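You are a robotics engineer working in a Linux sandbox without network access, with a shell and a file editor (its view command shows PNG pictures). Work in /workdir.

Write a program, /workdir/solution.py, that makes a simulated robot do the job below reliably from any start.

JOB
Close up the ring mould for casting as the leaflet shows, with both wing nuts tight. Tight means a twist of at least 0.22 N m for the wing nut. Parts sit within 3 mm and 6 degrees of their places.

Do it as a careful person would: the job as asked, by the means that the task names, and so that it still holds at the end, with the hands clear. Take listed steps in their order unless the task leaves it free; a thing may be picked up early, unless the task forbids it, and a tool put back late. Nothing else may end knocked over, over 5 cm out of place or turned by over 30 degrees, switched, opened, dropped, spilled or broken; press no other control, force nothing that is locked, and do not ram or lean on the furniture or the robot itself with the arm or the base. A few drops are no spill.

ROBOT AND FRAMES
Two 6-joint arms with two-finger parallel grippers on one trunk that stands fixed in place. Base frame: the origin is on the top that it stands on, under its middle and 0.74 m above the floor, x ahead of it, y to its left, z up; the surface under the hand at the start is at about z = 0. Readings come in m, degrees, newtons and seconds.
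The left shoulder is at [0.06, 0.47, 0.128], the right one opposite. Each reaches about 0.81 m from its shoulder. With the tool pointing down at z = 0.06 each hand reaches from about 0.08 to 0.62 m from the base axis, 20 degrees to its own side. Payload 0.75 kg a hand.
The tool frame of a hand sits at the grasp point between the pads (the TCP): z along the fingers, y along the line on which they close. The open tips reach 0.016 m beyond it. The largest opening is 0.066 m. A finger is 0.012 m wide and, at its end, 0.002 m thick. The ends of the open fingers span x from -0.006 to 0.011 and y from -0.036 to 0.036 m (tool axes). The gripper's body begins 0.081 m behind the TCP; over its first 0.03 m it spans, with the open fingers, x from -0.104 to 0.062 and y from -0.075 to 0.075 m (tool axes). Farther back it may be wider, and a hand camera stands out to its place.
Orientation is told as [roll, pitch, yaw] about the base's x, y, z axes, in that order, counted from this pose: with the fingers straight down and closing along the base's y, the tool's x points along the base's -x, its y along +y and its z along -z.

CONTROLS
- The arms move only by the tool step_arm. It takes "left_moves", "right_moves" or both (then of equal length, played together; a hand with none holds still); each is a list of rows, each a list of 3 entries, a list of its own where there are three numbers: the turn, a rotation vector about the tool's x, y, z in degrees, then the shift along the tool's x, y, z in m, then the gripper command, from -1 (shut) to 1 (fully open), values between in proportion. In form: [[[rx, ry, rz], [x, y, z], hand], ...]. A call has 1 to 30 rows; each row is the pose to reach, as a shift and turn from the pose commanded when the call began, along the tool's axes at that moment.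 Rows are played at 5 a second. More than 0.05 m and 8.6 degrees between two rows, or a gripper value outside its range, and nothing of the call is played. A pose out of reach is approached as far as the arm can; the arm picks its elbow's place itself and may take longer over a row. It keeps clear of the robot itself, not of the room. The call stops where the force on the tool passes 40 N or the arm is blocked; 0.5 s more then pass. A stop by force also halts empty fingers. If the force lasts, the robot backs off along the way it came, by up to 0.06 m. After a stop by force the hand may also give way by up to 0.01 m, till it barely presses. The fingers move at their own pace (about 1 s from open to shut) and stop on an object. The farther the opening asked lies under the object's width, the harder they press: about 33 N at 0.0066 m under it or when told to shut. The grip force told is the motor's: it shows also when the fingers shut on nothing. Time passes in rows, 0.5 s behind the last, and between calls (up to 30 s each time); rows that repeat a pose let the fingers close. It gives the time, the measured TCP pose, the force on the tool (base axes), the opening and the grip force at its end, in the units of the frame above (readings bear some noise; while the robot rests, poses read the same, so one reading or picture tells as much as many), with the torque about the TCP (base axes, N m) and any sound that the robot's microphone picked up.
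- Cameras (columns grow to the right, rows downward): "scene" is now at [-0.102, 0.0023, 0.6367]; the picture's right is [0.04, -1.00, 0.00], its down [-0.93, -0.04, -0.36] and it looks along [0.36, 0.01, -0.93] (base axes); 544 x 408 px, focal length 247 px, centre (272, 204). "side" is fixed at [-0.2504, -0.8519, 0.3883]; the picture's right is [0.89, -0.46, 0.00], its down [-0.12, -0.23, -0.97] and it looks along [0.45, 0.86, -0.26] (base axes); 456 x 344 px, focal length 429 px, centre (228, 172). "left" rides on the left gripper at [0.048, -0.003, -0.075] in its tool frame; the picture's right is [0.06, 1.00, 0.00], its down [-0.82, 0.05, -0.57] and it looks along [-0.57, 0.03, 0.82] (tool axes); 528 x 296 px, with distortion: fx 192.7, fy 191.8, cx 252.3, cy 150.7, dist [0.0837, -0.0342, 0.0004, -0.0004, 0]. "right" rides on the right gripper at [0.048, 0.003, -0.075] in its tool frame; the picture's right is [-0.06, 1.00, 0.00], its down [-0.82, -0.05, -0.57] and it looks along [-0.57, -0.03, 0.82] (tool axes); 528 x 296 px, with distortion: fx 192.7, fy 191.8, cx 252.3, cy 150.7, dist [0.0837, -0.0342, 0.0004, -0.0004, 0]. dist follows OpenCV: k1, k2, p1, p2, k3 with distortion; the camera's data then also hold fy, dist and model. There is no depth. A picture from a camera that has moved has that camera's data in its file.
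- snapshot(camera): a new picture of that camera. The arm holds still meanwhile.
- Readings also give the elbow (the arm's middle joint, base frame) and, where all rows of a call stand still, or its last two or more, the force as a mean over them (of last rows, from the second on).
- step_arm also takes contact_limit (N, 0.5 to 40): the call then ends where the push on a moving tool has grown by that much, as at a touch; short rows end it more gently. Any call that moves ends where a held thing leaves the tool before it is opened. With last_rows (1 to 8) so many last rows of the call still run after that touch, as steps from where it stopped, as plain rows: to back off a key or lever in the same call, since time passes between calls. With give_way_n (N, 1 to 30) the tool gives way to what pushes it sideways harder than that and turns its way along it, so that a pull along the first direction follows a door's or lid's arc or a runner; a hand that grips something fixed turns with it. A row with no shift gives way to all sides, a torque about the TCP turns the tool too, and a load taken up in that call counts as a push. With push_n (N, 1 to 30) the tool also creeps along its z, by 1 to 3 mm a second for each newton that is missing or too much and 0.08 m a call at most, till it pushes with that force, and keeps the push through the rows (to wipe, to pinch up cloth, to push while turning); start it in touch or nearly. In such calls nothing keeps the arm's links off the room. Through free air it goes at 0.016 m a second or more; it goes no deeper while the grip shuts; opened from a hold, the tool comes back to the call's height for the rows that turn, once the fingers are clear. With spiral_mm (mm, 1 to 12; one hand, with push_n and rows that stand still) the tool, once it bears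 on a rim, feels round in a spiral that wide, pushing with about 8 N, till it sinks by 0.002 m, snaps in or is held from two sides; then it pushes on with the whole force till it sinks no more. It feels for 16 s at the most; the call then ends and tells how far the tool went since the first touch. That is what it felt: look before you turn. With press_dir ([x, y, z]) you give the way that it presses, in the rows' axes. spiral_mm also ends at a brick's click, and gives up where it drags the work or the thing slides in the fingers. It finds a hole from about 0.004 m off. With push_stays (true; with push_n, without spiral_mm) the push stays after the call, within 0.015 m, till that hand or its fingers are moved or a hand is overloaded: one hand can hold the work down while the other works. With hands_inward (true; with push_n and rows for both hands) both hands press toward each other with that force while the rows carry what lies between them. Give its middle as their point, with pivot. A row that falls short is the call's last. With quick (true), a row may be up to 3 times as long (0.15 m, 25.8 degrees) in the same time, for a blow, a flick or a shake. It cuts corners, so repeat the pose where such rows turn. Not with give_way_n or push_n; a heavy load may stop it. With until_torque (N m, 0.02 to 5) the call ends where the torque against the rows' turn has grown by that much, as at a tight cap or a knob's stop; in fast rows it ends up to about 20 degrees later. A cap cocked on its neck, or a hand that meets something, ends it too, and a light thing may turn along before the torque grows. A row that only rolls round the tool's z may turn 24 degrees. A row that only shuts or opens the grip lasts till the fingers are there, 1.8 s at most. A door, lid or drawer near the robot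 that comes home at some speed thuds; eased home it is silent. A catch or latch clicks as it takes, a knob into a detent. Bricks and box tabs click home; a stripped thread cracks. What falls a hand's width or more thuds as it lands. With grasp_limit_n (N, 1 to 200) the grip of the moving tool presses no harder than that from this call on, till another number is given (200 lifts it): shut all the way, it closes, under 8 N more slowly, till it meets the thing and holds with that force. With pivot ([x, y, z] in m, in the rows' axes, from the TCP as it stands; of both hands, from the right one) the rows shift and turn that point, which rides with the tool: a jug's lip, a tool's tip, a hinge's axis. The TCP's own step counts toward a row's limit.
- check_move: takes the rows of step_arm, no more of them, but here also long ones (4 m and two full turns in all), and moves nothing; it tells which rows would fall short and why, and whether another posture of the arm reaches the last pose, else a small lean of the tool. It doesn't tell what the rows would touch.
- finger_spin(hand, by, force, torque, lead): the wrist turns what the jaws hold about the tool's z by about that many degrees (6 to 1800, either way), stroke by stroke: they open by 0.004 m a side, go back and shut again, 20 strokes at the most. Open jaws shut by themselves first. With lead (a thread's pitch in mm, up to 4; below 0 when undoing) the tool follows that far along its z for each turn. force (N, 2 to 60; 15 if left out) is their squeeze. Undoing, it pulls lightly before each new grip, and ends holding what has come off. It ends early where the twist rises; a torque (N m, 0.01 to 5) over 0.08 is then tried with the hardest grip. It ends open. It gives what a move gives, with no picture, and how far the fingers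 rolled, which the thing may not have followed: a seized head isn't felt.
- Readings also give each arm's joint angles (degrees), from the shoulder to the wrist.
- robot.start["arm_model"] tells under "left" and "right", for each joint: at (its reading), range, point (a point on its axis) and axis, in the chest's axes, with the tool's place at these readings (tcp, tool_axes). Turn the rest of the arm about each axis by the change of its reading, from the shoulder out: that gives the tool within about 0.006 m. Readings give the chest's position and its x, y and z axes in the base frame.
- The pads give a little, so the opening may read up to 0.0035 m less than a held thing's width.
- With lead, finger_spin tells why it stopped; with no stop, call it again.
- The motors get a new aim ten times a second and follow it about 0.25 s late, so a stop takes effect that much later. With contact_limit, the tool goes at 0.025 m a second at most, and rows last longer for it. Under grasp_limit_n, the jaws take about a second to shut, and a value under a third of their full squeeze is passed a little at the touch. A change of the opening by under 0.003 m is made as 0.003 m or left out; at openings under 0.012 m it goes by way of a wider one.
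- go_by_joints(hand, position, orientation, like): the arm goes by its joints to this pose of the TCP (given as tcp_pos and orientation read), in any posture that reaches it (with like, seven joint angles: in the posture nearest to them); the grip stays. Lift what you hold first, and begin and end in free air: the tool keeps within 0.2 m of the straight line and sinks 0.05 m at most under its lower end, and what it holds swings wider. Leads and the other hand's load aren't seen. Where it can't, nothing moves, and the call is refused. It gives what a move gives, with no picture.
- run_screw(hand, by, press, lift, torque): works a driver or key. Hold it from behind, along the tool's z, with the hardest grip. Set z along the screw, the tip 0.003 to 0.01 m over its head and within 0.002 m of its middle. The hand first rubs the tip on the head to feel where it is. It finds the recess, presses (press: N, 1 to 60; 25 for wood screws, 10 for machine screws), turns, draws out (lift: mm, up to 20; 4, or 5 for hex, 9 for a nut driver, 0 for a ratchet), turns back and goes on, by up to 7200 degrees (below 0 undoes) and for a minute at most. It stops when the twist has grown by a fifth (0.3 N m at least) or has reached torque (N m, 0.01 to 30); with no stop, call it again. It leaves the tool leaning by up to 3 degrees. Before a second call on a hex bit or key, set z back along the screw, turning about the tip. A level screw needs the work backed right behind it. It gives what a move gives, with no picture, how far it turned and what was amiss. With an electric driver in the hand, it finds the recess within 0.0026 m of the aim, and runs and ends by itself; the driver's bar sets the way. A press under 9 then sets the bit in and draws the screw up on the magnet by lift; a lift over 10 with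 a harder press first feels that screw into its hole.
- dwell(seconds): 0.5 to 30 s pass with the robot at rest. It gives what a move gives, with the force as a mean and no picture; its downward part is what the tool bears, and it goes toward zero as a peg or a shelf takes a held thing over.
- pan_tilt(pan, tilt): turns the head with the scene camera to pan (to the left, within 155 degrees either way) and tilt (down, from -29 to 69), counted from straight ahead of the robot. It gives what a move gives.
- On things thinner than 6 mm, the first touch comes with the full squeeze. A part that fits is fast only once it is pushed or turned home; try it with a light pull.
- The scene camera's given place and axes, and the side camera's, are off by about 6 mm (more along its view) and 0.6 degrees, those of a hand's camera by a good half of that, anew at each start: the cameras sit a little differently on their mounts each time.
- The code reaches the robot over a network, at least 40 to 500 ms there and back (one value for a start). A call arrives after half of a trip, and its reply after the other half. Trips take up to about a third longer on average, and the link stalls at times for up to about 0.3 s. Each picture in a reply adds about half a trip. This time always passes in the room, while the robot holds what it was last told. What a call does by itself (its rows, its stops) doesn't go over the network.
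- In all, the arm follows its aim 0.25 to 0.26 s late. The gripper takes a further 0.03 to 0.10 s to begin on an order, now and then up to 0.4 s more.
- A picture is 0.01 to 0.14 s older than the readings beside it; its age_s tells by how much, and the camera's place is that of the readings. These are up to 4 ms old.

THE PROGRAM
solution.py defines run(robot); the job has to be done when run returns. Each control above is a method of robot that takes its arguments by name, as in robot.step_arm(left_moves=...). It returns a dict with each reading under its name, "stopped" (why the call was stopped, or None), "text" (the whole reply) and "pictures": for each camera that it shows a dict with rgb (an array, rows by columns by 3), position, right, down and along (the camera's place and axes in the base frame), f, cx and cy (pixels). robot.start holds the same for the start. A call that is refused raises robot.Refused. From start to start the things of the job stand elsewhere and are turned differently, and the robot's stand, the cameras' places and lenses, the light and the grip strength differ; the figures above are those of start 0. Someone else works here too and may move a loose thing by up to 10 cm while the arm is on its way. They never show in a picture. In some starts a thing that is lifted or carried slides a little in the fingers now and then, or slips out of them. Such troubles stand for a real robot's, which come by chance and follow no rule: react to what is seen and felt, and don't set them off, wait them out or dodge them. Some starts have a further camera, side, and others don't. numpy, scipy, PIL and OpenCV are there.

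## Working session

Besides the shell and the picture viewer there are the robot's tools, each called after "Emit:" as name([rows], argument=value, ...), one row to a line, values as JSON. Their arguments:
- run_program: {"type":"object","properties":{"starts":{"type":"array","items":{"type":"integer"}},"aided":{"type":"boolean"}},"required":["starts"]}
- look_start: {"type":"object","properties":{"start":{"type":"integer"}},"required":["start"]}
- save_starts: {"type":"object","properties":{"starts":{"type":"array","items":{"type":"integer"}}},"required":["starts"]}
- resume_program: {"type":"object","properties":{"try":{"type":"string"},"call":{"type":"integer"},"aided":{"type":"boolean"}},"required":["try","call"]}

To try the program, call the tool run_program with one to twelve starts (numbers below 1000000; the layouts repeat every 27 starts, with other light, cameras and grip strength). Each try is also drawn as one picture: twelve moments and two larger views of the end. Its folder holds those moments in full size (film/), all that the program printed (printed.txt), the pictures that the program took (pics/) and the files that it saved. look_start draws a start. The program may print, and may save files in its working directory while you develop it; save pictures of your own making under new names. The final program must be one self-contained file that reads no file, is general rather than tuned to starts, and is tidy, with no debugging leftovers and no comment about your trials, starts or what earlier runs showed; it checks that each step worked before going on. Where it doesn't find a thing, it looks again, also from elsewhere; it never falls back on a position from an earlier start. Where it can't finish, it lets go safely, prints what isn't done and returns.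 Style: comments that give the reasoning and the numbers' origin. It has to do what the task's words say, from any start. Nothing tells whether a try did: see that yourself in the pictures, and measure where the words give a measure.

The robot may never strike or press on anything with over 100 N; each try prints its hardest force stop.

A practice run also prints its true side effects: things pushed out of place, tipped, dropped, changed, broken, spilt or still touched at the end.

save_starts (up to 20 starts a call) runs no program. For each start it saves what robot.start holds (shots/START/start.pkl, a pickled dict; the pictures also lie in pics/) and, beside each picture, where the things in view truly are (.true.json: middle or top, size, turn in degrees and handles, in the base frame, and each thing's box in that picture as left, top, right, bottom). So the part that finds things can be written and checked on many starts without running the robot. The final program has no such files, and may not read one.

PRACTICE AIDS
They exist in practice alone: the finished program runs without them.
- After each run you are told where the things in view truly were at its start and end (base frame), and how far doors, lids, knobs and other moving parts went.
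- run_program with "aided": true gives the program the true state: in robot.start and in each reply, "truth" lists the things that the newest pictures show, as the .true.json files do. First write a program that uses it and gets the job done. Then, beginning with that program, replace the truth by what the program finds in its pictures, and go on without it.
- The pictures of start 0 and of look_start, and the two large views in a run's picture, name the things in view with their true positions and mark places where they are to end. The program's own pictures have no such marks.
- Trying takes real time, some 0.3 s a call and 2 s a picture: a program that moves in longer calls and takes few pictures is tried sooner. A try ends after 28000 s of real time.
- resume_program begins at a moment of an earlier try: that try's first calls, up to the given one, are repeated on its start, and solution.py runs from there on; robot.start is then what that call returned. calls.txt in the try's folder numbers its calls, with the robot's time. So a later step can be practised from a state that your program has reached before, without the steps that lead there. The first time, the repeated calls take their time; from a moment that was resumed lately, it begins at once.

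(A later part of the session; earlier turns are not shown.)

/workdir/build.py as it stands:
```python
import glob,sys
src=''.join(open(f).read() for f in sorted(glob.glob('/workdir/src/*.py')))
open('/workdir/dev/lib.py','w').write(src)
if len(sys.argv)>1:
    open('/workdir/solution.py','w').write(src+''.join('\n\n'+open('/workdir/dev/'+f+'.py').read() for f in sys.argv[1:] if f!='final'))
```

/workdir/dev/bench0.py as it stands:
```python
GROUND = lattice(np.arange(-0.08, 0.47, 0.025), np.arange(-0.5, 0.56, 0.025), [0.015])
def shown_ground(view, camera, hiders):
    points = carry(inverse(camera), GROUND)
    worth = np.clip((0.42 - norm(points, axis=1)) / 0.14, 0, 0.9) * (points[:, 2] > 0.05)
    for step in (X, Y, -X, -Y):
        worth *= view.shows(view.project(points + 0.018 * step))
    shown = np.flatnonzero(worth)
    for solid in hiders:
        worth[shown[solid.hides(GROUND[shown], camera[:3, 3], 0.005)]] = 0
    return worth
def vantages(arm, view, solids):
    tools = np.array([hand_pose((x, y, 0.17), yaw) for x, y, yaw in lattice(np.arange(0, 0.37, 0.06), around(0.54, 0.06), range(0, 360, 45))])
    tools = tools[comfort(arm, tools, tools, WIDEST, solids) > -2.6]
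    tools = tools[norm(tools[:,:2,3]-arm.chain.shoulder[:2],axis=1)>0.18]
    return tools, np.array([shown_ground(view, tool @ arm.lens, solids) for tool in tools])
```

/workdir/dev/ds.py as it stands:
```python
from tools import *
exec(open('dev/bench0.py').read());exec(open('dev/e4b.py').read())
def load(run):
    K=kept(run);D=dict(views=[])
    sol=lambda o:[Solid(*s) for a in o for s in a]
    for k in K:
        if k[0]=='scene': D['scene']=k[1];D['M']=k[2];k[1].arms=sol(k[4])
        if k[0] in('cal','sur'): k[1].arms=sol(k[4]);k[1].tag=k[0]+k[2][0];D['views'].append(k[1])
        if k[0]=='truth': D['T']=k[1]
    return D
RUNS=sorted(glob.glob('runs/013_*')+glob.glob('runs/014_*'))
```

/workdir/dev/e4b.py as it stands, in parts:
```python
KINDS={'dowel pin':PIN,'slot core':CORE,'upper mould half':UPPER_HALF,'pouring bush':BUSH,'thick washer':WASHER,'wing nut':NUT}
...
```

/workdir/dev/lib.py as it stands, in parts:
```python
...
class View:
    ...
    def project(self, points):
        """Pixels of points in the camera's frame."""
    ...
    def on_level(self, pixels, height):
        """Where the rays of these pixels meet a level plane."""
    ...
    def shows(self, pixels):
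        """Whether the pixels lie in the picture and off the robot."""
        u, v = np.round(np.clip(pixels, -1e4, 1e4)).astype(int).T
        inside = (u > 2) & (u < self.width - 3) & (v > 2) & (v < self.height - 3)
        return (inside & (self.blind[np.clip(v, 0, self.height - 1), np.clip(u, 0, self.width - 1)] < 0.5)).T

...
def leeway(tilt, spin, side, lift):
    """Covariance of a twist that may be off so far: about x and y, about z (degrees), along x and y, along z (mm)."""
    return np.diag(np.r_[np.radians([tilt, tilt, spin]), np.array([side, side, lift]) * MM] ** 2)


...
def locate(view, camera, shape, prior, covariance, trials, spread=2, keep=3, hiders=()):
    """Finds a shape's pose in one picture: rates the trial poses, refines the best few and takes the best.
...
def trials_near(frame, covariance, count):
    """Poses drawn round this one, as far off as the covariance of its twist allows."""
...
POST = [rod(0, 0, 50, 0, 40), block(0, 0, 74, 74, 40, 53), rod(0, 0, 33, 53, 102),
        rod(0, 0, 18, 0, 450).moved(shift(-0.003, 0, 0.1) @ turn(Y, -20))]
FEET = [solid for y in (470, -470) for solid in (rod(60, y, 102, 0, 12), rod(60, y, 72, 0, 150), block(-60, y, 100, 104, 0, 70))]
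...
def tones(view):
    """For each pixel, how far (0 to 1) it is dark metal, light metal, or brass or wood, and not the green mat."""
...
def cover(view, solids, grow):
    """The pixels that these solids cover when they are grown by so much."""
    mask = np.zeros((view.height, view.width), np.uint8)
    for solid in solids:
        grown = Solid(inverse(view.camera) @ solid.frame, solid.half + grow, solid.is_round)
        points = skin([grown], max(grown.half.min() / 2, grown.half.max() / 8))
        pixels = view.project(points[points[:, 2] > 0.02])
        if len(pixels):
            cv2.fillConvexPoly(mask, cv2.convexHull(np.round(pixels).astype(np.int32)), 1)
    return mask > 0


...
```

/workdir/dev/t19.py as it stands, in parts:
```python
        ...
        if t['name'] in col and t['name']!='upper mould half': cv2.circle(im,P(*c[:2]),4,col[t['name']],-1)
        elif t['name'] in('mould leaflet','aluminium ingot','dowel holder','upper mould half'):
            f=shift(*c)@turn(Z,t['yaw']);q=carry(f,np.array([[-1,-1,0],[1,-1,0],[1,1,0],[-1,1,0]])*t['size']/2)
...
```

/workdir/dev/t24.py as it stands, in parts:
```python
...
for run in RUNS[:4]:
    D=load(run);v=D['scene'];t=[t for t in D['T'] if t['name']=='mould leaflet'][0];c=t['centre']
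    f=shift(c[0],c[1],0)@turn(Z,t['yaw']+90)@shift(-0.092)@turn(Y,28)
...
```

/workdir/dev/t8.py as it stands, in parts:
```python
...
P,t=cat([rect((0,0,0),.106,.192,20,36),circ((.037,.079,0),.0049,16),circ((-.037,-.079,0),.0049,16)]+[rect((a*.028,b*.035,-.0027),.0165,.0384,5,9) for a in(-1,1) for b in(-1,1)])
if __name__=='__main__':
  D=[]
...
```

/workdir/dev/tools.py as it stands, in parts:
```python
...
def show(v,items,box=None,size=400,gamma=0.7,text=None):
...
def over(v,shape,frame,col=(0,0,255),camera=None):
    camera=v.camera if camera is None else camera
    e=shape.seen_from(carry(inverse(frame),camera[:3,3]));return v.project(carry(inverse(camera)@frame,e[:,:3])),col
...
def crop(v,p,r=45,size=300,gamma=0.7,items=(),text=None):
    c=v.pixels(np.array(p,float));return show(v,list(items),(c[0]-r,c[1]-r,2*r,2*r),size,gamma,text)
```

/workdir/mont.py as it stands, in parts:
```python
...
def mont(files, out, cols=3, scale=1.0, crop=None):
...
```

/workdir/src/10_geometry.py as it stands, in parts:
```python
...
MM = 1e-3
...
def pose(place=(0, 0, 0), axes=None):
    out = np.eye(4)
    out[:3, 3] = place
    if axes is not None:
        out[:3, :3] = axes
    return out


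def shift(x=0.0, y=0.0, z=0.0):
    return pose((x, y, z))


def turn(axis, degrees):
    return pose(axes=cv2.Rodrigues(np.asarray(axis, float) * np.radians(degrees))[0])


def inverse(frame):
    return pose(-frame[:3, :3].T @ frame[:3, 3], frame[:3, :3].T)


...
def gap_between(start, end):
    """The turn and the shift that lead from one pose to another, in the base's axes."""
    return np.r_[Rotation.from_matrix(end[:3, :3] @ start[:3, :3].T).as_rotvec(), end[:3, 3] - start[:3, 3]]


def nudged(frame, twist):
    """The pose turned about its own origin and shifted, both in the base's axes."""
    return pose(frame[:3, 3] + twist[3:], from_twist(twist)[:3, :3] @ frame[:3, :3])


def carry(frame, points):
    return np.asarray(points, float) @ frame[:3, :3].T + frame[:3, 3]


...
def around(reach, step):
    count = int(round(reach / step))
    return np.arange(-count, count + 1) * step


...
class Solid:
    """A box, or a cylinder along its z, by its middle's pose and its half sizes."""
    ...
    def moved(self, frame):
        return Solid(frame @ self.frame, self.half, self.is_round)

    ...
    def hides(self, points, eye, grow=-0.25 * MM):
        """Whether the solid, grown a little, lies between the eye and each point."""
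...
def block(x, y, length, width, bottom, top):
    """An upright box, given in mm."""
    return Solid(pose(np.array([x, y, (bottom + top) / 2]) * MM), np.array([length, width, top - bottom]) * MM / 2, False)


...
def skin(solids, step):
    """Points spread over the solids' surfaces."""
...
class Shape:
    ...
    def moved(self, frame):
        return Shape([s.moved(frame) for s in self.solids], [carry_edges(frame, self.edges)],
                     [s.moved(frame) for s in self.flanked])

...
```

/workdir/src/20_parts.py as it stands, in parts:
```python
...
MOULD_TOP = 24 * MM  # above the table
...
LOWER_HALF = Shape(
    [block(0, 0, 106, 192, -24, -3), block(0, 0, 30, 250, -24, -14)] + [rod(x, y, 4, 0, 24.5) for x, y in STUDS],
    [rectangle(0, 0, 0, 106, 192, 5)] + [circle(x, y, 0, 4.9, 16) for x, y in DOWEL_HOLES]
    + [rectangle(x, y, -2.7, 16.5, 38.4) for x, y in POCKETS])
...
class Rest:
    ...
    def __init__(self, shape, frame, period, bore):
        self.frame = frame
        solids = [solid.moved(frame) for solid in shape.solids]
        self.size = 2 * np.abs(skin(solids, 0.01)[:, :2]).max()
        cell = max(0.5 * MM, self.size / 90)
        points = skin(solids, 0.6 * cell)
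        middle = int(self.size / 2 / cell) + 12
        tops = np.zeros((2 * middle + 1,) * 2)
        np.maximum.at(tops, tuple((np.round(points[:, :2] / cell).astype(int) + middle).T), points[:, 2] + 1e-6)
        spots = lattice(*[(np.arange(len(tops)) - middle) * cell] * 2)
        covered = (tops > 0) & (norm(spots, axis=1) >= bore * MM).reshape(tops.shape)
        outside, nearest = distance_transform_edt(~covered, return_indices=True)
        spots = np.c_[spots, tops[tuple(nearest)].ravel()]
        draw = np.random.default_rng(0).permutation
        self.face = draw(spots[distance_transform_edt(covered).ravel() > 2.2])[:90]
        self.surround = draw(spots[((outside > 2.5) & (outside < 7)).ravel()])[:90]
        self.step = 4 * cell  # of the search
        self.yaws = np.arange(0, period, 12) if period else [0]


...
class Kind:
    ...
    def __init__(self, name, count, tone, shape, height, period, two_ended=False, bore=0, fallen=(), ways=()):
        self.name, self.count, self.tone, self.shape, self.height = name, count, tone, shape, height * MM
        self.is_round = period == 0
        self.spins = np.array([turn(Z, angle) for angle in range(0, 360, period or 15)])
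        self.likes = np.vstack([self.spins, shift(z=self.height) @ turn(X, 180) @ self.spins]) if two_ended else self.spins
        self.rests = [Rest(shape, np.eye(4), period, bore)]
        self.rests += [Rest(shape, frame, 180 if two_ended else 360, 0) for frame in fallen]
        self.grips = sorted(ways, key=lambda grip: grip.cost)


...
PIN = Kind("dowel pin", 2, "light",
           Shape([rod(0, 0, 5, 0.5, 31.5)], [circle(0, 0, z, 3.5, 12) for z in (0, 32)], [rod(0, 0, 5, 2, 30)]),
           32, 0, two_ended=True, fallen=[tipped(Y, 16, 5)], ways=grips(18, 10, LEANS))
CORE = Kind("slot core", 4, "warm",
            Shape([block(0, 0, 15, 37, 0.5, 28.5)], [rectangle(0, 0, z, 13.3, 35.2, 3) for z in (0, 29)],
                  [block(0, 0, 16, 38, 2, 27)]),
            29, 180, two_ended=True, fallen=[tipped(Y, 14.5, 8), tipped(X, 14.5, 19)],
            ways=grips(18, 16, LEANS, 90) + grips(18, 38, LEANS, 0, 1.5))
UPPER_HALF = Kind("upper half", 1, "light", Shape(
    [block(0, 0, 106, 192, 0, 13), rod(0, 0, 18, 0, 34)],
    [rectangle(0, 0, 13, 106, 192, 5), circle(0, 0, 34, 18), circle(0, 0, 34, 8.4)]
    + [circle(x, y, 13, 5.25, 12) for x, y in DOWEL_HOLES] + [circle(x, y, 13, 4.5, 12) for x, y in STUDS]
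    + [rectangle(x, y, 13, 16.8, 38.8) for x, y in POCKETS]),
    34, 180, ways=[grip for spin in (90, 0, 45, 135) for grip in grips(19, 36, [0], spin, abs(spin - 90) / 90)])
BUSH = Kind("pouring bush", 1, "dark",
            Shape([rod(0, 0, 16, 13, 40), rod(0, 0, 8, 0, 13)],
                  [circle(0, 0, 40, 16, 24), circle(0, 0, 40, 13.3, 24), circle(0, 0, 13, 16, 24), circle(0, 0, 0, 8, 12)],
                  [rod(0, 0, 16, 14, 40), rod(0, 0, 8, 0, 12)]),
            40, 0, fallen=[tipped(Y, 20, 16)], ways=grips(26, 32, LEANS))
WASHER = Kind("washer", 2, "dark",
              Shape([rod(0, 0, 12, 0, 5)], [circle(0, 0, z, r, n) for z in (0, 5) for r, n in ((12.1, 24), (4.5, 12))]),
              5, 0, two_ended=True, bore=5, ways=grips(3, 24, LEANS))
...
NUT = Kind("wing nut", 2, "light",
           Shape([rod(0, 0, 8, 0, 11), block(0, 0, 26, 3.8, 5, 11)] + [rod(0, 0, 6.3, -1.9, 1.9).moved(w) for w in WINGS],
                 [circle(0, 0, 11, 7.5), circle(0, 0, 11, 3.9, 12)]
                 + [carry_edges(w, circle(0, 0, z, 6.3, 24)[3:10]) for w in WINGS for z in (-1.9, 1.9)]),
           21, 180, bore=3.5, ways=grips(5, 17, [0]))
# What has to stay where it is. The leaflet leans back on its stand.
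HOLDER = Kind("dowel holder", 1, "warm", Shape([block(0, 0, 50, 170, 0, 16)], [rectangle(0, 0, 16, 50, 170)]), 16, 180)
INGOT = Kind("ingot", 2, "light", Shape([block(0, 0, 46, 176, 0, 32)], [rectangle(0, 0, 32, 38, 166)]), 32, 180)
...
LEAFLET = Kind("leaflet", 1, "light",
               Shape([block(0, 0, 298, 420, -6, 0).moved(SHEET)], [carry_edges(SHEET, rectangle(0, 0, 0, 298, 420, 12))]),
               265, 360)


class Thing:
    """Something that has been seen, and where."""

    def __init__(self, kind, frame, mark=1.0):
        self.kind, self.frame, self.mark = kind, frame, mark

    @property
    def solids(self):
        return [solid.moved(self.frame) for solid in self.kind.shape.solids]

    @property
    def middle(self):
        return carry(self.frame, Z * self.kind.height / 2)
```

```bash
cd /workdir; python3 - <<'E'
s=open('src/20_parts.py').read()
s=s.replace('''        draw = np.random.default_rng(0).permutation
        self.face = draw(spots[distance_transform_edt(covered).ravel() > 2.2])[:90]
        self.surround = draw(spots[((outside > 2.5) & (outside < 7)).ravel()])[:90]
        self.step = 4 * cell  # of the search
        self.yaws = np.arange(0, period, 12) if period else [0]
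''','''        low = spots[:, 2] < 0.07  # what is higher may be seen against the wall
        draw = np.random.default_rng(0).permutation
        self.face = draw(spots[low & (distance_transform_edt(covered).ravel() > 2.2)])[:90]
        self.surround = draw(spots[low & ((outside > 2.5) & (outside < 7)).ravel()])[:90]
        self.step = min(4 * cell, 0.01)  # of the search
        self.yaws = np.arange(0, period, 12 if self.size < 0.1 else 6) if period else [0]
''')
s=s.replace('''               265, 360)
''','''               265, 360)
LEAFLET.rests[0].yaws = around(45, 3)  # it faces the robot
''')
s=s.replace('[block(0, 0, 106, 192, -24, -3), block(0, 0, 30, 250, -24, -14)]','[block(0, 0, 106, 192, -24, -3), block(0, 0, 30, 250, -24, -12)]')
open('src/20_parts.py','w').write(s)
E
cat > src/60_finding.py <<'E'


# ---------------------------------------------------------------- finding things on the mat

AREA = np.array([[-0.1, -0.58], [0.62, 0.6]])  # the part of the table in front of the robot


def cover(view, solids, grow):
    """The pixels that these solids cover when they are grown by so much."""
    mask = np.zeros((view.height, view.width), np.uint8)
    for solid in solids:
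        grown = Solid(inverse(view.camera) @ solid.frame, solid.half + grow, solid.is_round)
        points = skin([grown], max(grown.half.min() / 2, grown.half.max() / 8))
        pixels = view.project(points[points[:, 2] > 0.02])
        if len(pixels):
            cv2.fillConvexPoly(mask, cv2.convexHull(np.round(pixels).astype(np.int32)), 1)
    return mask > 0


class Colours:
    """A picture sorted into green mat and bare things, these into dark, light and warm (brass, wood)."""

    def __init__(self, view, hiders):
        self.view = view
        self.hidden = cover(view, hiders, 4 * MM) | (view.blind > 0.5)
        self.hidden[[0, -1]] = self.hidden[:, [0, -1]] = True
        red, green, blue = cv2.GaussianBlur(view.rgb, (0, 0), 0.6).transpose(2, 0, 1)
        greenness = (green - red) / (green + red + 10)  # about 0.2 on the mat, in shadow too, and 0 on metal
        is_mat = (greenness > 0.12) & (green > 60) & ~self.hidden
        mat, bright = (np.median(greenness[is_mat]), np.median(green[is_mat])) if is_mat.sum() > 500 else (0.2, 130)
        self.bare = np.clip(1.6 - 2.2 * greenness / mat, 0, 1)
        light = np.clip((red / bright - 0.68) / 0.15, 0, 1)  # black steel has 0.6 at most, bright steel 0.9 at least
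        warm = np.clip(((red - blue) / (red + blue + 10) - 0.14) / 0.08, 0, 1)
        self.tones = {"dark": self.bare * (1 - light), "light": self.bare * light * (1 - warm),
                      "warm": self.bare * light * warm}

    def likeness(self, kind, rest, frames, probes=90):
        """How well the face has the kind's tone and its surround the mat's, and how much of both is in view.

        The frames lie on the table.
        """
        frames = inverse(self.view.camera) @ frames
        means, shares = [], []
        for points, image in ((rest.face, self.tones[kind.tone]), (rest.surround, self.bare)):
            pixels = self.view.project(points[:probes] @ frames[:, :3, :3].transpose(0, 2, 1) + frames[:, None, :3, 3])
            u, v = np.moveaxis(np.clip(np.round(pixels), 0, [self.view.width - 1, self.view.height - 1]).astype(int), -1, 0)
            shown = ~self.hidden[v, u]
            shares.append(shown.mean(1))
            means.append((image[v, u] * shown).mean(1) / np.maximum(shares[-1], 0.3))
        return means[0] - means[1], np.minimum(shares[0], shares[1] + 0.2)

    def sharpened(self, kind, rest, frame):
        """The thing at the best pose near this one."""
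        for scale in (1.5, 0.6):
            trials = trials_near(frame, leeway(0, 4 * scale * (len(rest.yaws) > 1), scale * rest.step / MM, 0), 150)
            marks, shares = self.likeness(kind, rest, trials)
            marks -= 0.6 * (1 - shares)
            frame = nudged(frame, np.mean([gap_between(frame, trial) for trial in trials[np.argsort(-marks)[:5]]], 0))
        return Thing(kind, frame @ rest.frame, marks.max())

    def candidates(self, kind, rest, reach):
        """Things of this kind that seem to lie so, no farther from the camera than `reach`."""
        seeds = self.view.on_level(np.argwhere((self.tones[kind.tone] > 0.5) & ~self.hidden)[:, ::-1], rest.face[0, 2])
        seeds = seeds[((seeds[:, :2] > AREA[0]) & (seeds[:, :2] < AREA[1])).all(1)
                      & (norm(seeds - self.view.camera[:3, 3], axis=1) < reach)]
        seeds = np.unique(np.round(seeds[:, :2] / rest.step), axis=0) * rest.step
        frames = np.tile([turn(Z, yaw) @ shift(*-rest.face[0, :2]) for yaw in rest.yaws], (len(seeds), 1, 1))
        frames[:, :2, 3] += np.repeat(seeds, len(rest.yaws), 0)
        for probes, least in ((6, 0.3), (20, 0.35), (90, 0.4)):  # a few probes rule out most poses
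            marks, shares = self.likeness(kind, rest, frames, probes)
            likely = (marks > least) & (shares > 0.65)
            frames, marks = frames[likely], (marks + 0.6 * shares)[likely]
        found = []
        while len(frames) and len(found) < kind.count + 3:
            best = frames[marks.argmax()]
            found.append(self.sharpened(kind, rest, best))
            apart = norm(frames[:, :2, 3] - best[:2, 3], axis=1) > rest.size / 3
            frames, marks = frames[apart], marks[apart]
        return found

    def find(self, kinds, reach):
        """The things of these kinds that the picture shows. Each claims its pixels, so large kinds come first."""
        things = []
        for kind in kinds:
            found = [thing for rest in kind.rests for thing in self.candidates(kind, rest, reach)]
            own = []
            for thing in sorted(found, key=lambda thing: -thing.mark):
                mask = cover(self.view, thing.solids, 1 * MM)
                if thing.mark > 0.55 and len(own) < kind.count and (mask & sum(own, False)).sum() < 0.3 * mask.sum():
                    things.append(thing)
                    own.append(mask)
            self.hidden |= sum(own, False) > 0
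        return things
E
sed -i 's/(mask \& sum(own, False)).sum()/(mask * sum(own)).sum()/; s/sum(own, False) > 0/sum(own) > 0/' src/60_finding.py
python3 build.py; cat > dev/t25.py <<'E'
from ds import *
import time
NM=dict(KINDS);NM.update({'dowel holder':HOLDER,'aluminium ingot':INGOT,'mould leaflet':LEAFLET})
def match(D,th):
    c=[(norm((np.array(t['centre'])-carry(D['W'],th.middle))[:2]),t) for t in D['T'] if NM.get(t['name']) is th.kind]
    d,t=min(c,key=lambda x:x[0]) if c else (9,None)
    return d,t
def world(D):
    m=D['M'][:3,3];true=np.array([min((0.146,0.196),key=lambda x:abs(x-m[0])),min((-.05,0,.05),key=lambda x:abs(x-m[1])),MOULD_TOP])
    D['W']=pose(true)@inverse(D['M'])
def ok(D,th):
    d,t=match(D,th);up=abs(th.frame[2,2])>0.9
    return d<(0.008 if th.kind.height<0.1 else 0.04) and up==(t['tilt']<45)
def desc(D,th):
    d,t=match(D,th);up=abs(th.frame[2,2])>0.9
    return ('' if ok(D,th) else '!')+'%s%s %.2f d%.0f'%(th.kind.name.split()[-1][:4],'' if up else '(L)',th.mark,d*1e3)
if __name__=='__main__':
  ims=[]
  for run in RUNS[:int(sys.argv[1])]:
    D=load(run);world(D);v=D['scene'];fixed=POST+FEET+[s.moved(D['M']) for s in LOWER_HALF.solids]
    t0=time.time();S=Colours(v,fixed+v.arms).find([LEAFLET,UPPER_HALF,HOLDER,INGOT],2)
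    print(run,'%.1fs'%(time.time()-t0),[desc(D,t) for t in S])
    big=[s for t in S for s in t.solids]
    for v in D['views']:
        t0=time.time();S=Colours(v,fixed+v.arms+big).find([CORE,BUSH,NUT,WASHER,PIN],0.38)
        if len(sys.argv)>2 and S: print('  ',v.tag,'%.1fs'%(time.time()-t0),', '.join(desc(D,t) for t in S))
        for t in S:
            if not ok(D,t): ims.append(crop(v,t.middle,35,150,0.8,[over(v,t.kind.shape,t.frame)],desc(D,t)))
  print(len(ims));mont(ims[:60],'v/a.png',10)
E
python3 dev/t25.py 6
```

```text
runs/013_start34 1.4s ['!leaf 0.94 d41', 'half 0.91 d6', 'hold 0.76 d7', '!ingo 0.85 d10', '!ingo 0.69 d15']
runs/014_start31 1.5s ['!leaf 0.97 d530', 'half 0.91 d5', 'hold 0.81 d6', '!ingo 0.68 d13', '!ingo 0.68 d9']
runs/014_start37 1.2s ['!leaf 0.96 d540', '!half 0.90 d9', 'hold 0.69 d6', 'ingo 0.69 d6', '!ingo 0.58 d8']
runs/014_start40 1.6s ['!leaf 0.97 d578', 'half 0.89 d5', 'hold 0.82 d5', '!ingo 0.72 d13', '!ingo 0.61 d12']
runs/014_start47 1.0s ['leaf 0.95 d35', 'half 0.91 d4', 'hold 0.83 d4', 'ingo 0.74 d2', 'ingo 0.59 d5']
runs/014_start51 1.2s ['leaf 0.93 d38', 'half 0.90 d7', 'hold 0.78 d6', '!ingo 0.81 d12', '!ingo 0.65 d15']
97
```

View /workdir/v/a.png

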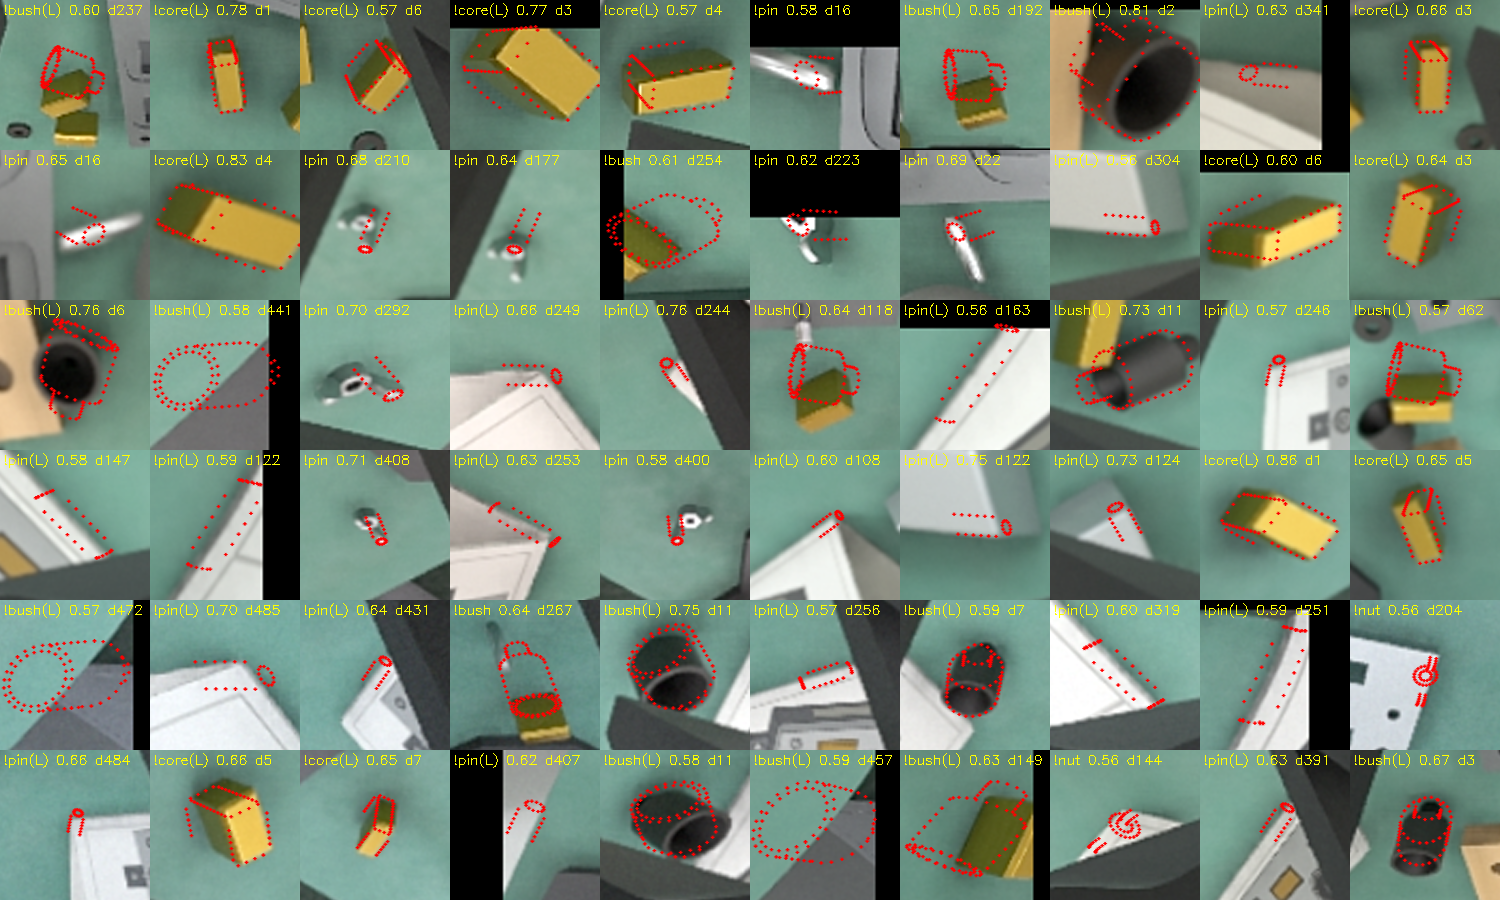

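```bash
cd /workdir; python3 - <<'E'
s=open('src/20_parts.py').read()
i=s.index('class Thing:')
s=s[:i]+'''PARTS = [UPPER_HALF, CORE, BUSH, NUT, WASHER, PIN]  # the large ones first
OTHERS = [LEAFLET, HOLDER, INGOT]


class Thing:
    """Something that has been seen: its pose, which of its kind's rests that is, and how sure (0 to 1) it is."""

    def __init__(self, kind, frame, rest=None, mark=1.0):
        self.kind, self.frame, self.rest, self.mark = kind, frame, rest or kind.rests[0], mark

    @property
    def solids(self):
        return [solid.moved(self.frame) for solid in self.kind.shape.solids]

    @property
    def middle(self):
        return carry(self.frame, Z * self.kind.height / 2)

    @property
    def spot(self):
        """The frame on the table in which it has its rest."""
        return self.frame @ inverse(self.rest.frame)

    def overlaps(self, other):
        return (norm(self.middle - other.middle) < (self.rest.size + other.rest.size) * 0.7
                and min(solid.distance(carry(a.frame, a.kind.skin)).min()
                        for a, b in ((self, other), (other, self)) for solid in b.solids) < -2.5 * MM)


def solids_of(things):
    return [solid for thing in things for solid in thing.solids]
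'''
s=s.replace('''        self.is_round = period == 0
''','''        self.is_round = period == 0
        self.skin = skin(shape.solids, 0.004 if height < 45 and shape.solids[0].half.max() < 0.03 else 0.015)
''')
open('src/20_parts.py','w').write(s)
s=open('src/60_finding.py').read()
i=s.index('class Colours:')
s=s[:i]+'''class Colours:
    """A picture sorted into green mat and bare things, these into dark, light and warm (brass, wood).

    `fine` is the distance at which its camera shows the parts well enough to tell them apart.
    """

    def __init__(self, view, hiders, fine=0.25):
        self.view, self.fine = view, fine
        self.hidden = cover(view, hiders, 4 * MM) | (view.blind > 0.5)
        red, green, blue = cv2.GaussianBlur(view.rgb, (0, 0), 0.6).transpose(2, 0, 1)
        greenness = (green - red) / (green + red + 10)  # about 0.2 on the mat, in shadow too, and 0 on metal
        is_mat = cv2.erode(((greenness > 0.12) & (green > 50) & ~self.hidden).astype(np.uint8), np.ones((3, 3))) > 0
        mat, bright = (np.median(greenness[is_mat]), np.median(green[is_mat])) if is_mat.sum() > 500 else (0.2, 130)
        self.bare = np.clip(1.6 - 2.2 * greenness / mat, 0, 1)
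        light = np.clip((red / bright - 0.68) / 0.15, 0, 1)  # black steel has 0.6 at most, bright steel 0.9 at least
        warm = np.clip(((red - blue) / (red + blue + 10) - 0.14) / 0.08, 0, 1)
        self.tones = {"dark": self.bare * (1 - light), "light": self.bare * light * (1 - warm),
                      "warm": self.bare * light * warm}
        # What stands on the table is seen against the mat, not against wall or floor.
        table = np.zeros(is_mat.shape, np.uint8)
        if is_mat.any():
            cv2.fillConvexPoly(table, cv2.convexHull(cv2.findNonZero(is_mat.astype(np.uint8))), 1)
        self.hidden |= table == 0
        self.hidden[[0, -1]] = self.hidden[:, [0, -1]] = True

    def likeness(self, tone, face, surround, spots):
        """For each spot, how well the face has this tone and its surround the mat's, and what share of it is in view."""
        frames = inverse(self.view.camera) @ spots
        places = []
        for points in (face, surround):
            pixels = self.view.project(points @ frames[:, :3, :3].transpose(0, 2, 1) + frames[:, None, :3, 3])
            pixels = np.clip(np.round(pixels), 0, [self.view.width - 1, self.view.height - 1]).astype(int)
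            places.append((pixels[..., 1], pixels[..., 0]))
        (inner, outer), image = places, self.tones[tone]
        share = 1 - self.hidden[inner].mean(1)
        # A known neighbour may stand in the surround, but not one of the same tone: the face might be its rim.
        amiss = np.where(self.hidden[outer], image[outer], self.bare[outer]).mean(1)
        return (image[inner] * ~self.hidden[inner]).mean(1) / np.maximum(share, 0.3) - 1.3 * amiss, share

    def judge(self, thing, others=()):
        """The thing as it fits this picture best near its place, and the weight of this picture's word on it."""
        rest, spot, eye = thing.rest, thing.spot, self.view.camera[:3, 3]
        distance = norm(thing.middle - eye)
        if distance > 1.7 * self.fine or not self.view.shows(self.view.pixels(carry(spot, rest.face))).any():
            return thing, 0.0
        face, surround = carry(spot, rest.face), carry(spot, rest.surround)
        behind = eye + (surround - eye) * (eye[2] / (eye[2] - surround[:, 2:]))
        free, clear = np.ones(len(face), bool), np.ones(len(surround), bool)
        for solid in solids_of(others):
            free &= ~solid.hides(face, eye, 2 * MM)
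        for solid in solids_of([thing, *others]):
            clear &= ~solid.hides(behind, eye, 0.3 * MM)
        if free.mean() < 0.6 or clear.mean() < 0.2:
            return thing, 0.0
        probes = thing.kind.tone, rest.face[free], rest.surround[clear]
        share = self.likeness(*probes, spot[None])[1][0] * free.mean()
        for scale in (1.2, 0.5):
            trials = trials_near(spot, leeway(0, 4 * scale * (len(rest.yaws) > 1), scale * rest.step / MM, 0), 100)
            marks, shares = self.likeness(*probes, trials)
            best = np.argsort(-marks - 0.5 * shares)[:4]
            spot = nudged(spot, np.mean([gap_between(spot, trial) for trial in trials[best]], 0))
        weight = min((self.fine / distance) ** 3, 3) * np.clip((min(share, shares[best[0]]) - 0.6) / 0.35, 0, 1) ** 2
        return Thing(thing.kind, spot @ rest.frame, rest, max(marks[best[0]], 0)), weight

    def guesses(self, kind):
        """Things of this kind that the picture seems to show."""
        pixels = np.argwhere((self.tones[kind.tone] > 0.5) & ~self.hidden)[:, ::-1]
        for rest in kind.rests:
            seeds = self.view.on_level(pixels, rest.face[0, 2])
            seeds = seeds[((seeds[:, :2] > AREA[0]) & (seeds[:, :2] < AREA[1])).all(1)
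                          & (norm(seeds - self.view.camera[:3, 3], axis=1) < 1.5 * self.fine)]
            seeds = np.unique(np.round(seeds[:, :2] / rest.step), axis=0) * rest.step
            spots = np.tile([turn(Z, yaw) @ shift(*-rest.face[0, :2]) for yaw in rest.yaws], (len(seeds), 1, 1))
            spots[:, :2, 3] += np.repeat(seeds, len(rest.yaws), 0)
            for probes, least in ((6, 0.0), (20, 0.1), (90, 0.2)):  # a few probes rule out most poses
                marks, shares = self.likeness(kind.tone, rest.face[:probes], rest.surround[:probes], spots)
                likely = (marks > least) & (shares > 0.65)
                spots, marks = spots[likely], (marks + 0.5 * shares)[likely]
            for _ in range(kind.count + 3):
                if not len(spots):
                    break
                best = spots[marks.argmax()]
                thing, weight = self.judge(Thing(kind, best @ rest.frame, rest))
                if weight > 0.05 and thing.mark > 0.5:
                    yield thing
                apart = norm(spots[:, :2, 3] - best[:2, 3], axis=1) > rest.size / 3
                spots, marks = spots[apart], marks[apart]


def weighed(thing, pictures, others, mark, weight):
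    """The thing as all the pictures have it, counting in an earlier opinion of this mark and weight."""
    others = [other for other in others if not other.overlaps(thing)]
    seen = [(Thing(thing.kind, thing.frame, thing.rest, mark), weight)] + [colours.judge(thing, others) for colours in pictures]
    marks, weights = np.transpose([(one.mark, weight) for one, weight in seen])
    step = np.average([gap_between(thing.spot, one.spot) for one, _ in seen], 0, (weights * marks) ** 2 + 1e-9)
    return Thing(thing.kind, nudged(thing.spot, step) @ thing.rest.frame, thing.rest, np.average(marks, 0, weights))


def best_of(things, wanted):
    """The surest things that can all be there, up to the wanted number of each kind."""
    chosen = []
    # Standing upright is the more likely.
    for thing in sorted(things, key=lambda thing: -thing.mark - 0.06 * (thing.rest is thing.kind.rests[0])):
        if (thing.mark > 0.58 and sum(other.kind is thing.kind for other in chosen) < wanted[thing.kind]
                and not any(thing.overlaps(other) for other in chosen)):
            chosen.append(thing)
    return chosen


def close_fit(view, thing, covariance, hiders=()):
    """The thing's pose from its edges; the covariance is that of the twist of its spot on the table."""
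    shape = thing.kind.shape.moved(thing.rest.frame)
    fit = locate(view, view.camera, shape, thing.spot, covariance, trials_near(thing.spot, covariance, 600), hiders=hiders)
    return fit._replace(frame=fit.frame @ thing.rest.frame)
'''
open('src/60_finding.py','w').write(s)
E
python3 build.py; cat > dev/t26.py <<'E'
from t25 import *
ims=[]
def desc2(D,t): return desc(D,t)
for run in RUNS[:int(sys.argv[1])]:
    D=load(run);world(D);v=D['scene'];fixed=POST+FEET+[s.moved(D['M']) for s in LOWER_HALF.solids]
    t0=time.time();C=Colours(v,fixed+v.arms,1.0)
    B=best_of([t for k in OTHERS+[UPPER_HALF] for t in C.guesses(k)],{k:k.count for k in OTHERS+PARTS})
    print(run,'%.1fs'%(time.time()-t0),[desc(D,t) for t in B])
    for t in B:
        f=close_fit(v,t,leeway(.01,3,8,.1));t.frame=f.frame;print('   ',desc(D,t),round(f.share,2),end='')
    print();ims.append(show(v,[over(v,t.kind.shape,t.frame) for t in B],(60,0,420,230),750))
    big=solids_of([t for t in B if t.kind in OTHERS]);P=[];G=[];L=[]
    for n,v in enumerate(D['views']):
        t0=time.time();C=Colours(v,fixed+v.arms+big);P.append(C)
        new=[t for k in PARTS for t in C.guesses(k)];t1=time.time()
        new=[t for t in new if not any(o.rest is t.rest and norm(o.middle-t.middle)<0.004 for o in G)]
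        G=[weighed(t,P,L,0.3,0.25) for t in G+new];G=[t for t in G if t.mark>0.4]
        L=best_of(G,{k:k.count for k in PARTS})
        if len(sys.argv)>2: print('  ',v.tag,'%.1f %.1fs'%(t1-t0,time.time()-t1),len(G),len(L),[desc(D,t) for t in L if not ok(D,t)])
    print('  final',[desc(D,t) for t in L]);print('  rest',[desc(D,t) for t in G if t not in L and not ok(D,t) and t.mark>0.5])
mont(ims,'v/a.png',2)
E
python3 dev/t26.py 6
```

```text
runs/013_start34 3.2s ['!ingo 0.98 d10', '!leaf 0.93 d43', 'ingo 0.93 d7', 'half 0.91 d6', 'hold 0.78 d3']
    ingo 0.98 d5 1.0    leaf 0.93 d18 0.67    ingo 0.93 d5 1.0    half 0.91 d3 0.99    hold 0.78 d2 1.0
  final ['wash 0.86 d1', '!core(L) 0.90 d2', '!core(L) 0.89 d1', '!core(L) 0.89 d1', 'core 0.82 d0', 'nut 0.82 d1', 'nut 0.80 d1', 'half 0.77 d2']
  rest ['!pin(L) 0.52 d199', '!pin(L) 0.53 d199', '!core(L) 0.51 d8', '!core(L) 0.52 d5', '!pin(L) 0.53 d199', '!nut 0.50 d235', '!nut 0.50 d236', '!pin 0.54 d228', '!core(L) 0.62 d4', '!core(L) 0.73 d5', '!core 0.52 d9', '!core(L) 0.51 d8', '!core(L) 0.73 d5', '!core(L) 0.81 d0', '!core(L) 0.66 d4', '!core(L) 0.69 d3']
runs/014_start31 1.5s ['ingo 0.96 d7', '!leaf 0.91 d41', 'half 0.90 d5', 'hold 0.87 d5', 'ingo 0.74 d7']
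    ingo 0.96 d4 1.0    leaf 0.91 d20 0.68    half 0.90 d3 0.98    hold 0.87 d3 1.0    ingo 0.74 d4 1.0
  final ['!bush 0.86 d5', 'nut 0.81 d0', 'core 0.81 d2', 'wash 0.81 d1', 'half 0.76 d2', '!core(L) 0.82 d1', '!core(L) 0.82 d1']
  rest ['!nut 0.55 d269', '!nut 0.55 d269', '!pin(L) 0.50 d296', '!half 0.58 d49', '!pin 0.54 d403', '!core(L) 0.56 d12', '!core(L) 0.56 d12', '!core(L) 0.52 d12', '!bush(L) 0.77 d10', '!core 0.51 d10', '!core(L) 0.50 d6', '!core(L) 0.66 d6']
runs/014_start37 2.1s ['ingo 1.00 d7', '!leaf 0.95 d44', '!half 0.91 d9', 'ingo 0.88 d7', 'hold 0.80 d8']
    !ingo 1.00 d10 0.91    leaf 0.95 d17 0.95    !half 0.91 d8 0.74    !ingo 0.88 d11 0.91    hold 0.80 d7 0.89
  final ['pin 0.85 d1', 'pin 0.85 d1', 'nut 0.79 d0', 'nut 0.72 d2', 'half 0.70 d4', 'core 0.67 d6']
  rest ['!half 0.52 d61', '!nut 0.64 d292', '!nut 0.55 d317', '!pin(L) 0.53 d654', '!pin 0.51 d664', '!core(L) 0.51 d7', '!core(L) 0.51 d8', '!core(L) 0.53 d11']
runs/014_start40 1.3s ['!ingo 0.95 d10', 'leaf 0.93 d39', 'hold 0.91 d3', 'half 0.88 d5', '!ingo 0.80 d12']
    ingo 0.95 d5 1.0    leaf 0.93 d19 0.63    hold 0.91 d2 1.0    half 0.88 d4 0.99    ingo 0.80 d5 1.0
  final ['nut 0.85 d0', '!core(L) 0.90 d5', '!core(L) 0.83 d4', '!pin 0.76 d702', '!pin 0.75 d702', '!core(L) 0.77 d6', '!nut 0.63 d332']
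  rest ['!bush(L) 0.53 d8', '!nut 0.52 d307', '!nut 0.62 d204', '!pin 0.52 d654', '!pin(L) 0.51 d521', '!nut 0.63 d205', '!pin 0.54 d560', '!pin 0.54 d560', '!pin 0.54 d560', '!pin 0.54 d560', '!nut 0.55 d324', '!nut 0.51 d239', '!core(L) 0.51 d6', '!core(L) 0.74 d7']
runs/014_start47 1.7s ['ingo 1.00 d4', 'leaf 0.95 d31', 'half 0.94 d7', 'ingo 0.88 d3', 'hold 0.83 d5']
    ingo 1.00 d8 1.0    leaf 0.95 d19 0.46    half 0.94 d4 0.98    ingo 0.88 d7 1.0    hold 0.83 d4 0.89
  final ['pin 0.91 d1', 'pin 0.91 d1', 'core 0.90 d1', 'core 0.90 d1', 'nut 0.87 d0', 'nut 0.87 d1', '!core(L) 0.87 d1', 'half 0.80 d3', '!bush(L) 0.74 d11']
  rest ['!core(L) 0.51 d8', '!core(L) 0.50 d8', '!pin 0.50 d160', '!pin 0.50 d293', '!pin 0.53 d599', '!pin 0.51 d289', '!bush(L) 0.62 d9', '!bush(L) 0.72 d11', '!core(L) 0.76 d4', '!core(L) 0.70 d3', '!core(L) 0.79 d5', '!core(L) 0.80 d3']
runs/014_start51 1.5s ['ingo 0.97 d7', '!ingo 0.94 d11', 'leaf 0.92 d35', 'hold 0.89 d4', 'half 0.88 d8']
    ingo 0.97 d6 1.0    ingo 0.94 d6 1.0    leaf 0.92 d23 0.64    hold 0.89 d2 1.0    half 0.88 d4 0.99
  final ['wash 0.87 d0', 'wash 0.87 d1', 'nut 0.86 d1', 'nut 0.82 d1', 'pin 0.81 d2', 'half 0.70 d4', '!core(L) 0.75 d4', '!core(L) 0.75 d4', '!core(L) 0.73 d4']
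  rest ['!bush(L) 0.52 d20', '!bush(L) 0.52 d9', '!pin 0.55 d392', '!pin 0.55 d392', '!pin 0.55 d392', '!nut 0.50 d124', '!pin 0.52 d378', '!pin 0.52 d378', '!pin(L) 0.51 d495', '!pin 0.55 d392', '!pin 0.54 d391', '!pin(L) 0.52 d507', '!pin 0.59 d386', '!pin 0.59 d386', '!pin 0.60 d387', '!core(L) 0.52 d4', '!core(L) 0.72 d2']
```

View /workdir/v/a.png

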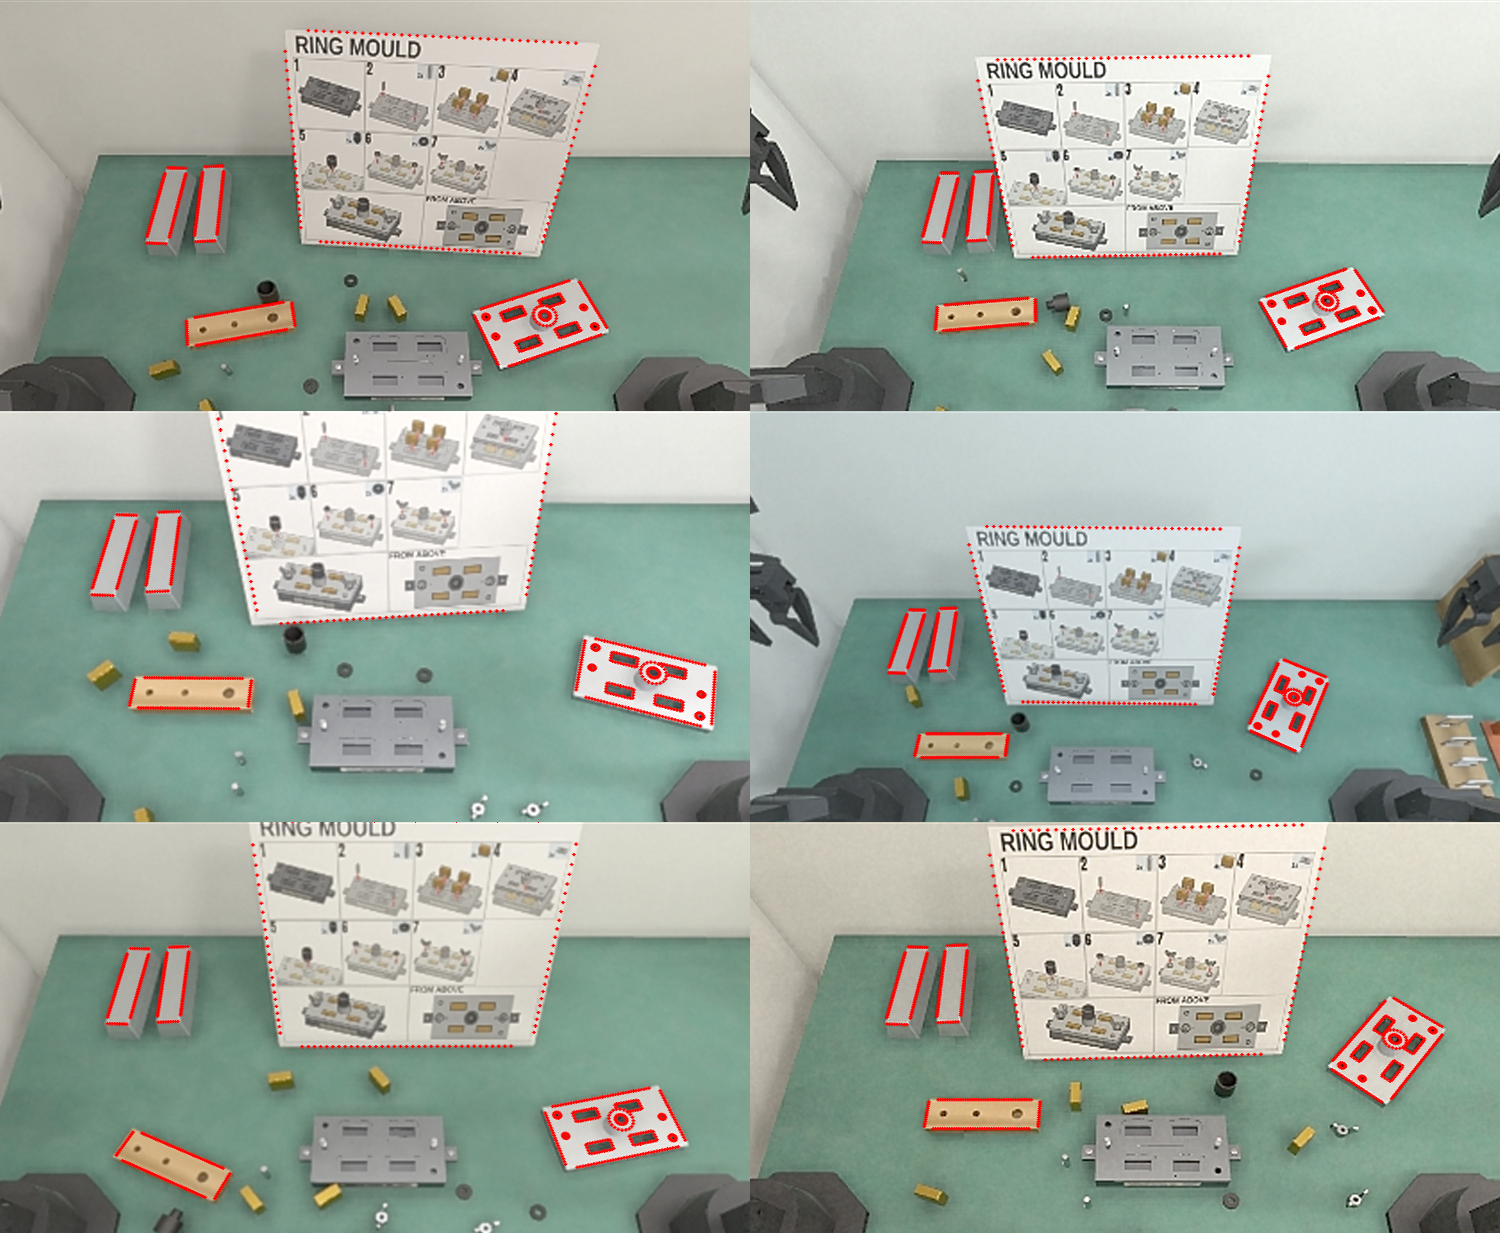

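```bash
cd /workdir; cat > dev/t27.py <<'E'
from t25 import *
def truth_things(D):
    out=[]
    for t in D['T']:
        k=NM.get(t['name'])
        if k in PARTS and t['tilt']<45:
            c=t['centre'];th=Thing(k,inverse(D['W'])@shift(c[0],c[1],0)@turn(Z,t['yaw']-(90 if k in(CORE,UPPER_HALF) else 0)))
            if not any(o.kind is k and o.overlaps(th) for o in out): out.append(th)
    return out
if __name__=='__main__':
  for run in RUNS[int(sys.argv[1]):][:1]:
    D=load(run);world(D);fixed=POST+FEET+[s.moved(D['M']) for s in LOWER_HALF.solids];v=D['scene']
    C=Colours(v,fixed+v.arms,1.0);B=best_of([t for k in OTHERS for t in C.guesses(k)],{k:k.count for k in OTHERS})
    for t in B: t.frame=close_fit(v,t,leeway(.01,3,8,.1)).frame
    P=[Colours(v,fixed+v.arms+solids_of(B)) for v in D['views']];TT=truth_things(D)
    for t in TT:
        J=[c.judge(t,[o for o in TT if o is not t]) for c in P]
        print(t.kind.name,t.frame[:2,3],['%d:%.2f/%.1f'%(i,j.mark,w) for i,(j,w) in enumerate(J) if w>0.05])
    ims=[]
    for c in P[:int(sys.argv[2])][-9:]:
        im=np.dstack([c.tones['dark']+c.tones['light'],c.tones['light']+c.tones['warm']*.7,c.tones['light']+c.tones['warm']])*255
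        im=np.clip(im,0,255)*np.where(c.hidden,0.4,1)[...,None];im[...,1]+=c.hidden*50
        ims.append(im.astype(np.uint8))
    mont(ims,'v/a.png',3)
E
python3 dev/t27.py 2 9
```

```text
dowel pin [0.12 0.18] ['3:0.81/0.4', '4:0.89/1.2', '13:0.87/0.3', '16:0.91/1.3', '17:0.90/1.2']
dowel pin [0.16 0.18] ['1:0.83/0.5', '3:0.90/0.4', '4:0.87/1.6', '6:0.92/0.2', '13:0.88/0.3', '14:0.82/0.2', '17:0.92/1.2']
slot core [0.24 0.11] ['3:0.85/0.8', '5:0.99/1.2', '6:0.92/1.0']
slot core [0.29 0.39] ['13:1.00/1.1', '14:0.88/0.9']
slot core [0.35 0.29] ['5:0.75/0.3', '6:0.79/0.2', '13:0.98/0.6', '14:0.00/0.6']
slot core [0.07 0.3 ] ['13:0.81/0.4', '14:0.62/0.2', '15:0.98/1.0']
upper half [ 0.29 -0.38] ['11:0.92/0.4']
pouring bush [0.35 0.12] ['6:0.96/0.4']
washer [ 0.3  -0.07] ['0:0.83/0.6', '1:0.91/1.0', '2:0.91/1.1', '3:0.98/1.8', '4:0.82/0.3', '5:0.92/0.8', '6:0.99/1.6']
washer [0.31 0.05] ['0:0.62/0.3', '1:0.85/0.8', '2:0.97/1.5', '4:0.92/0.6', '5:0.90/1.0', '6:0.92/1.1', '7:0.98/1.6']
wing nut [ 0.1  -0.13] ['7:0.79/0.5', '9:0.77/0.6', '12:0.83/0.9']
wing nut [ 0.09 -0.2 ] ['0:0.88/0.9', '7:0.75/0.4', '9:0.82/0.8', '10:0.89/1.1']
```

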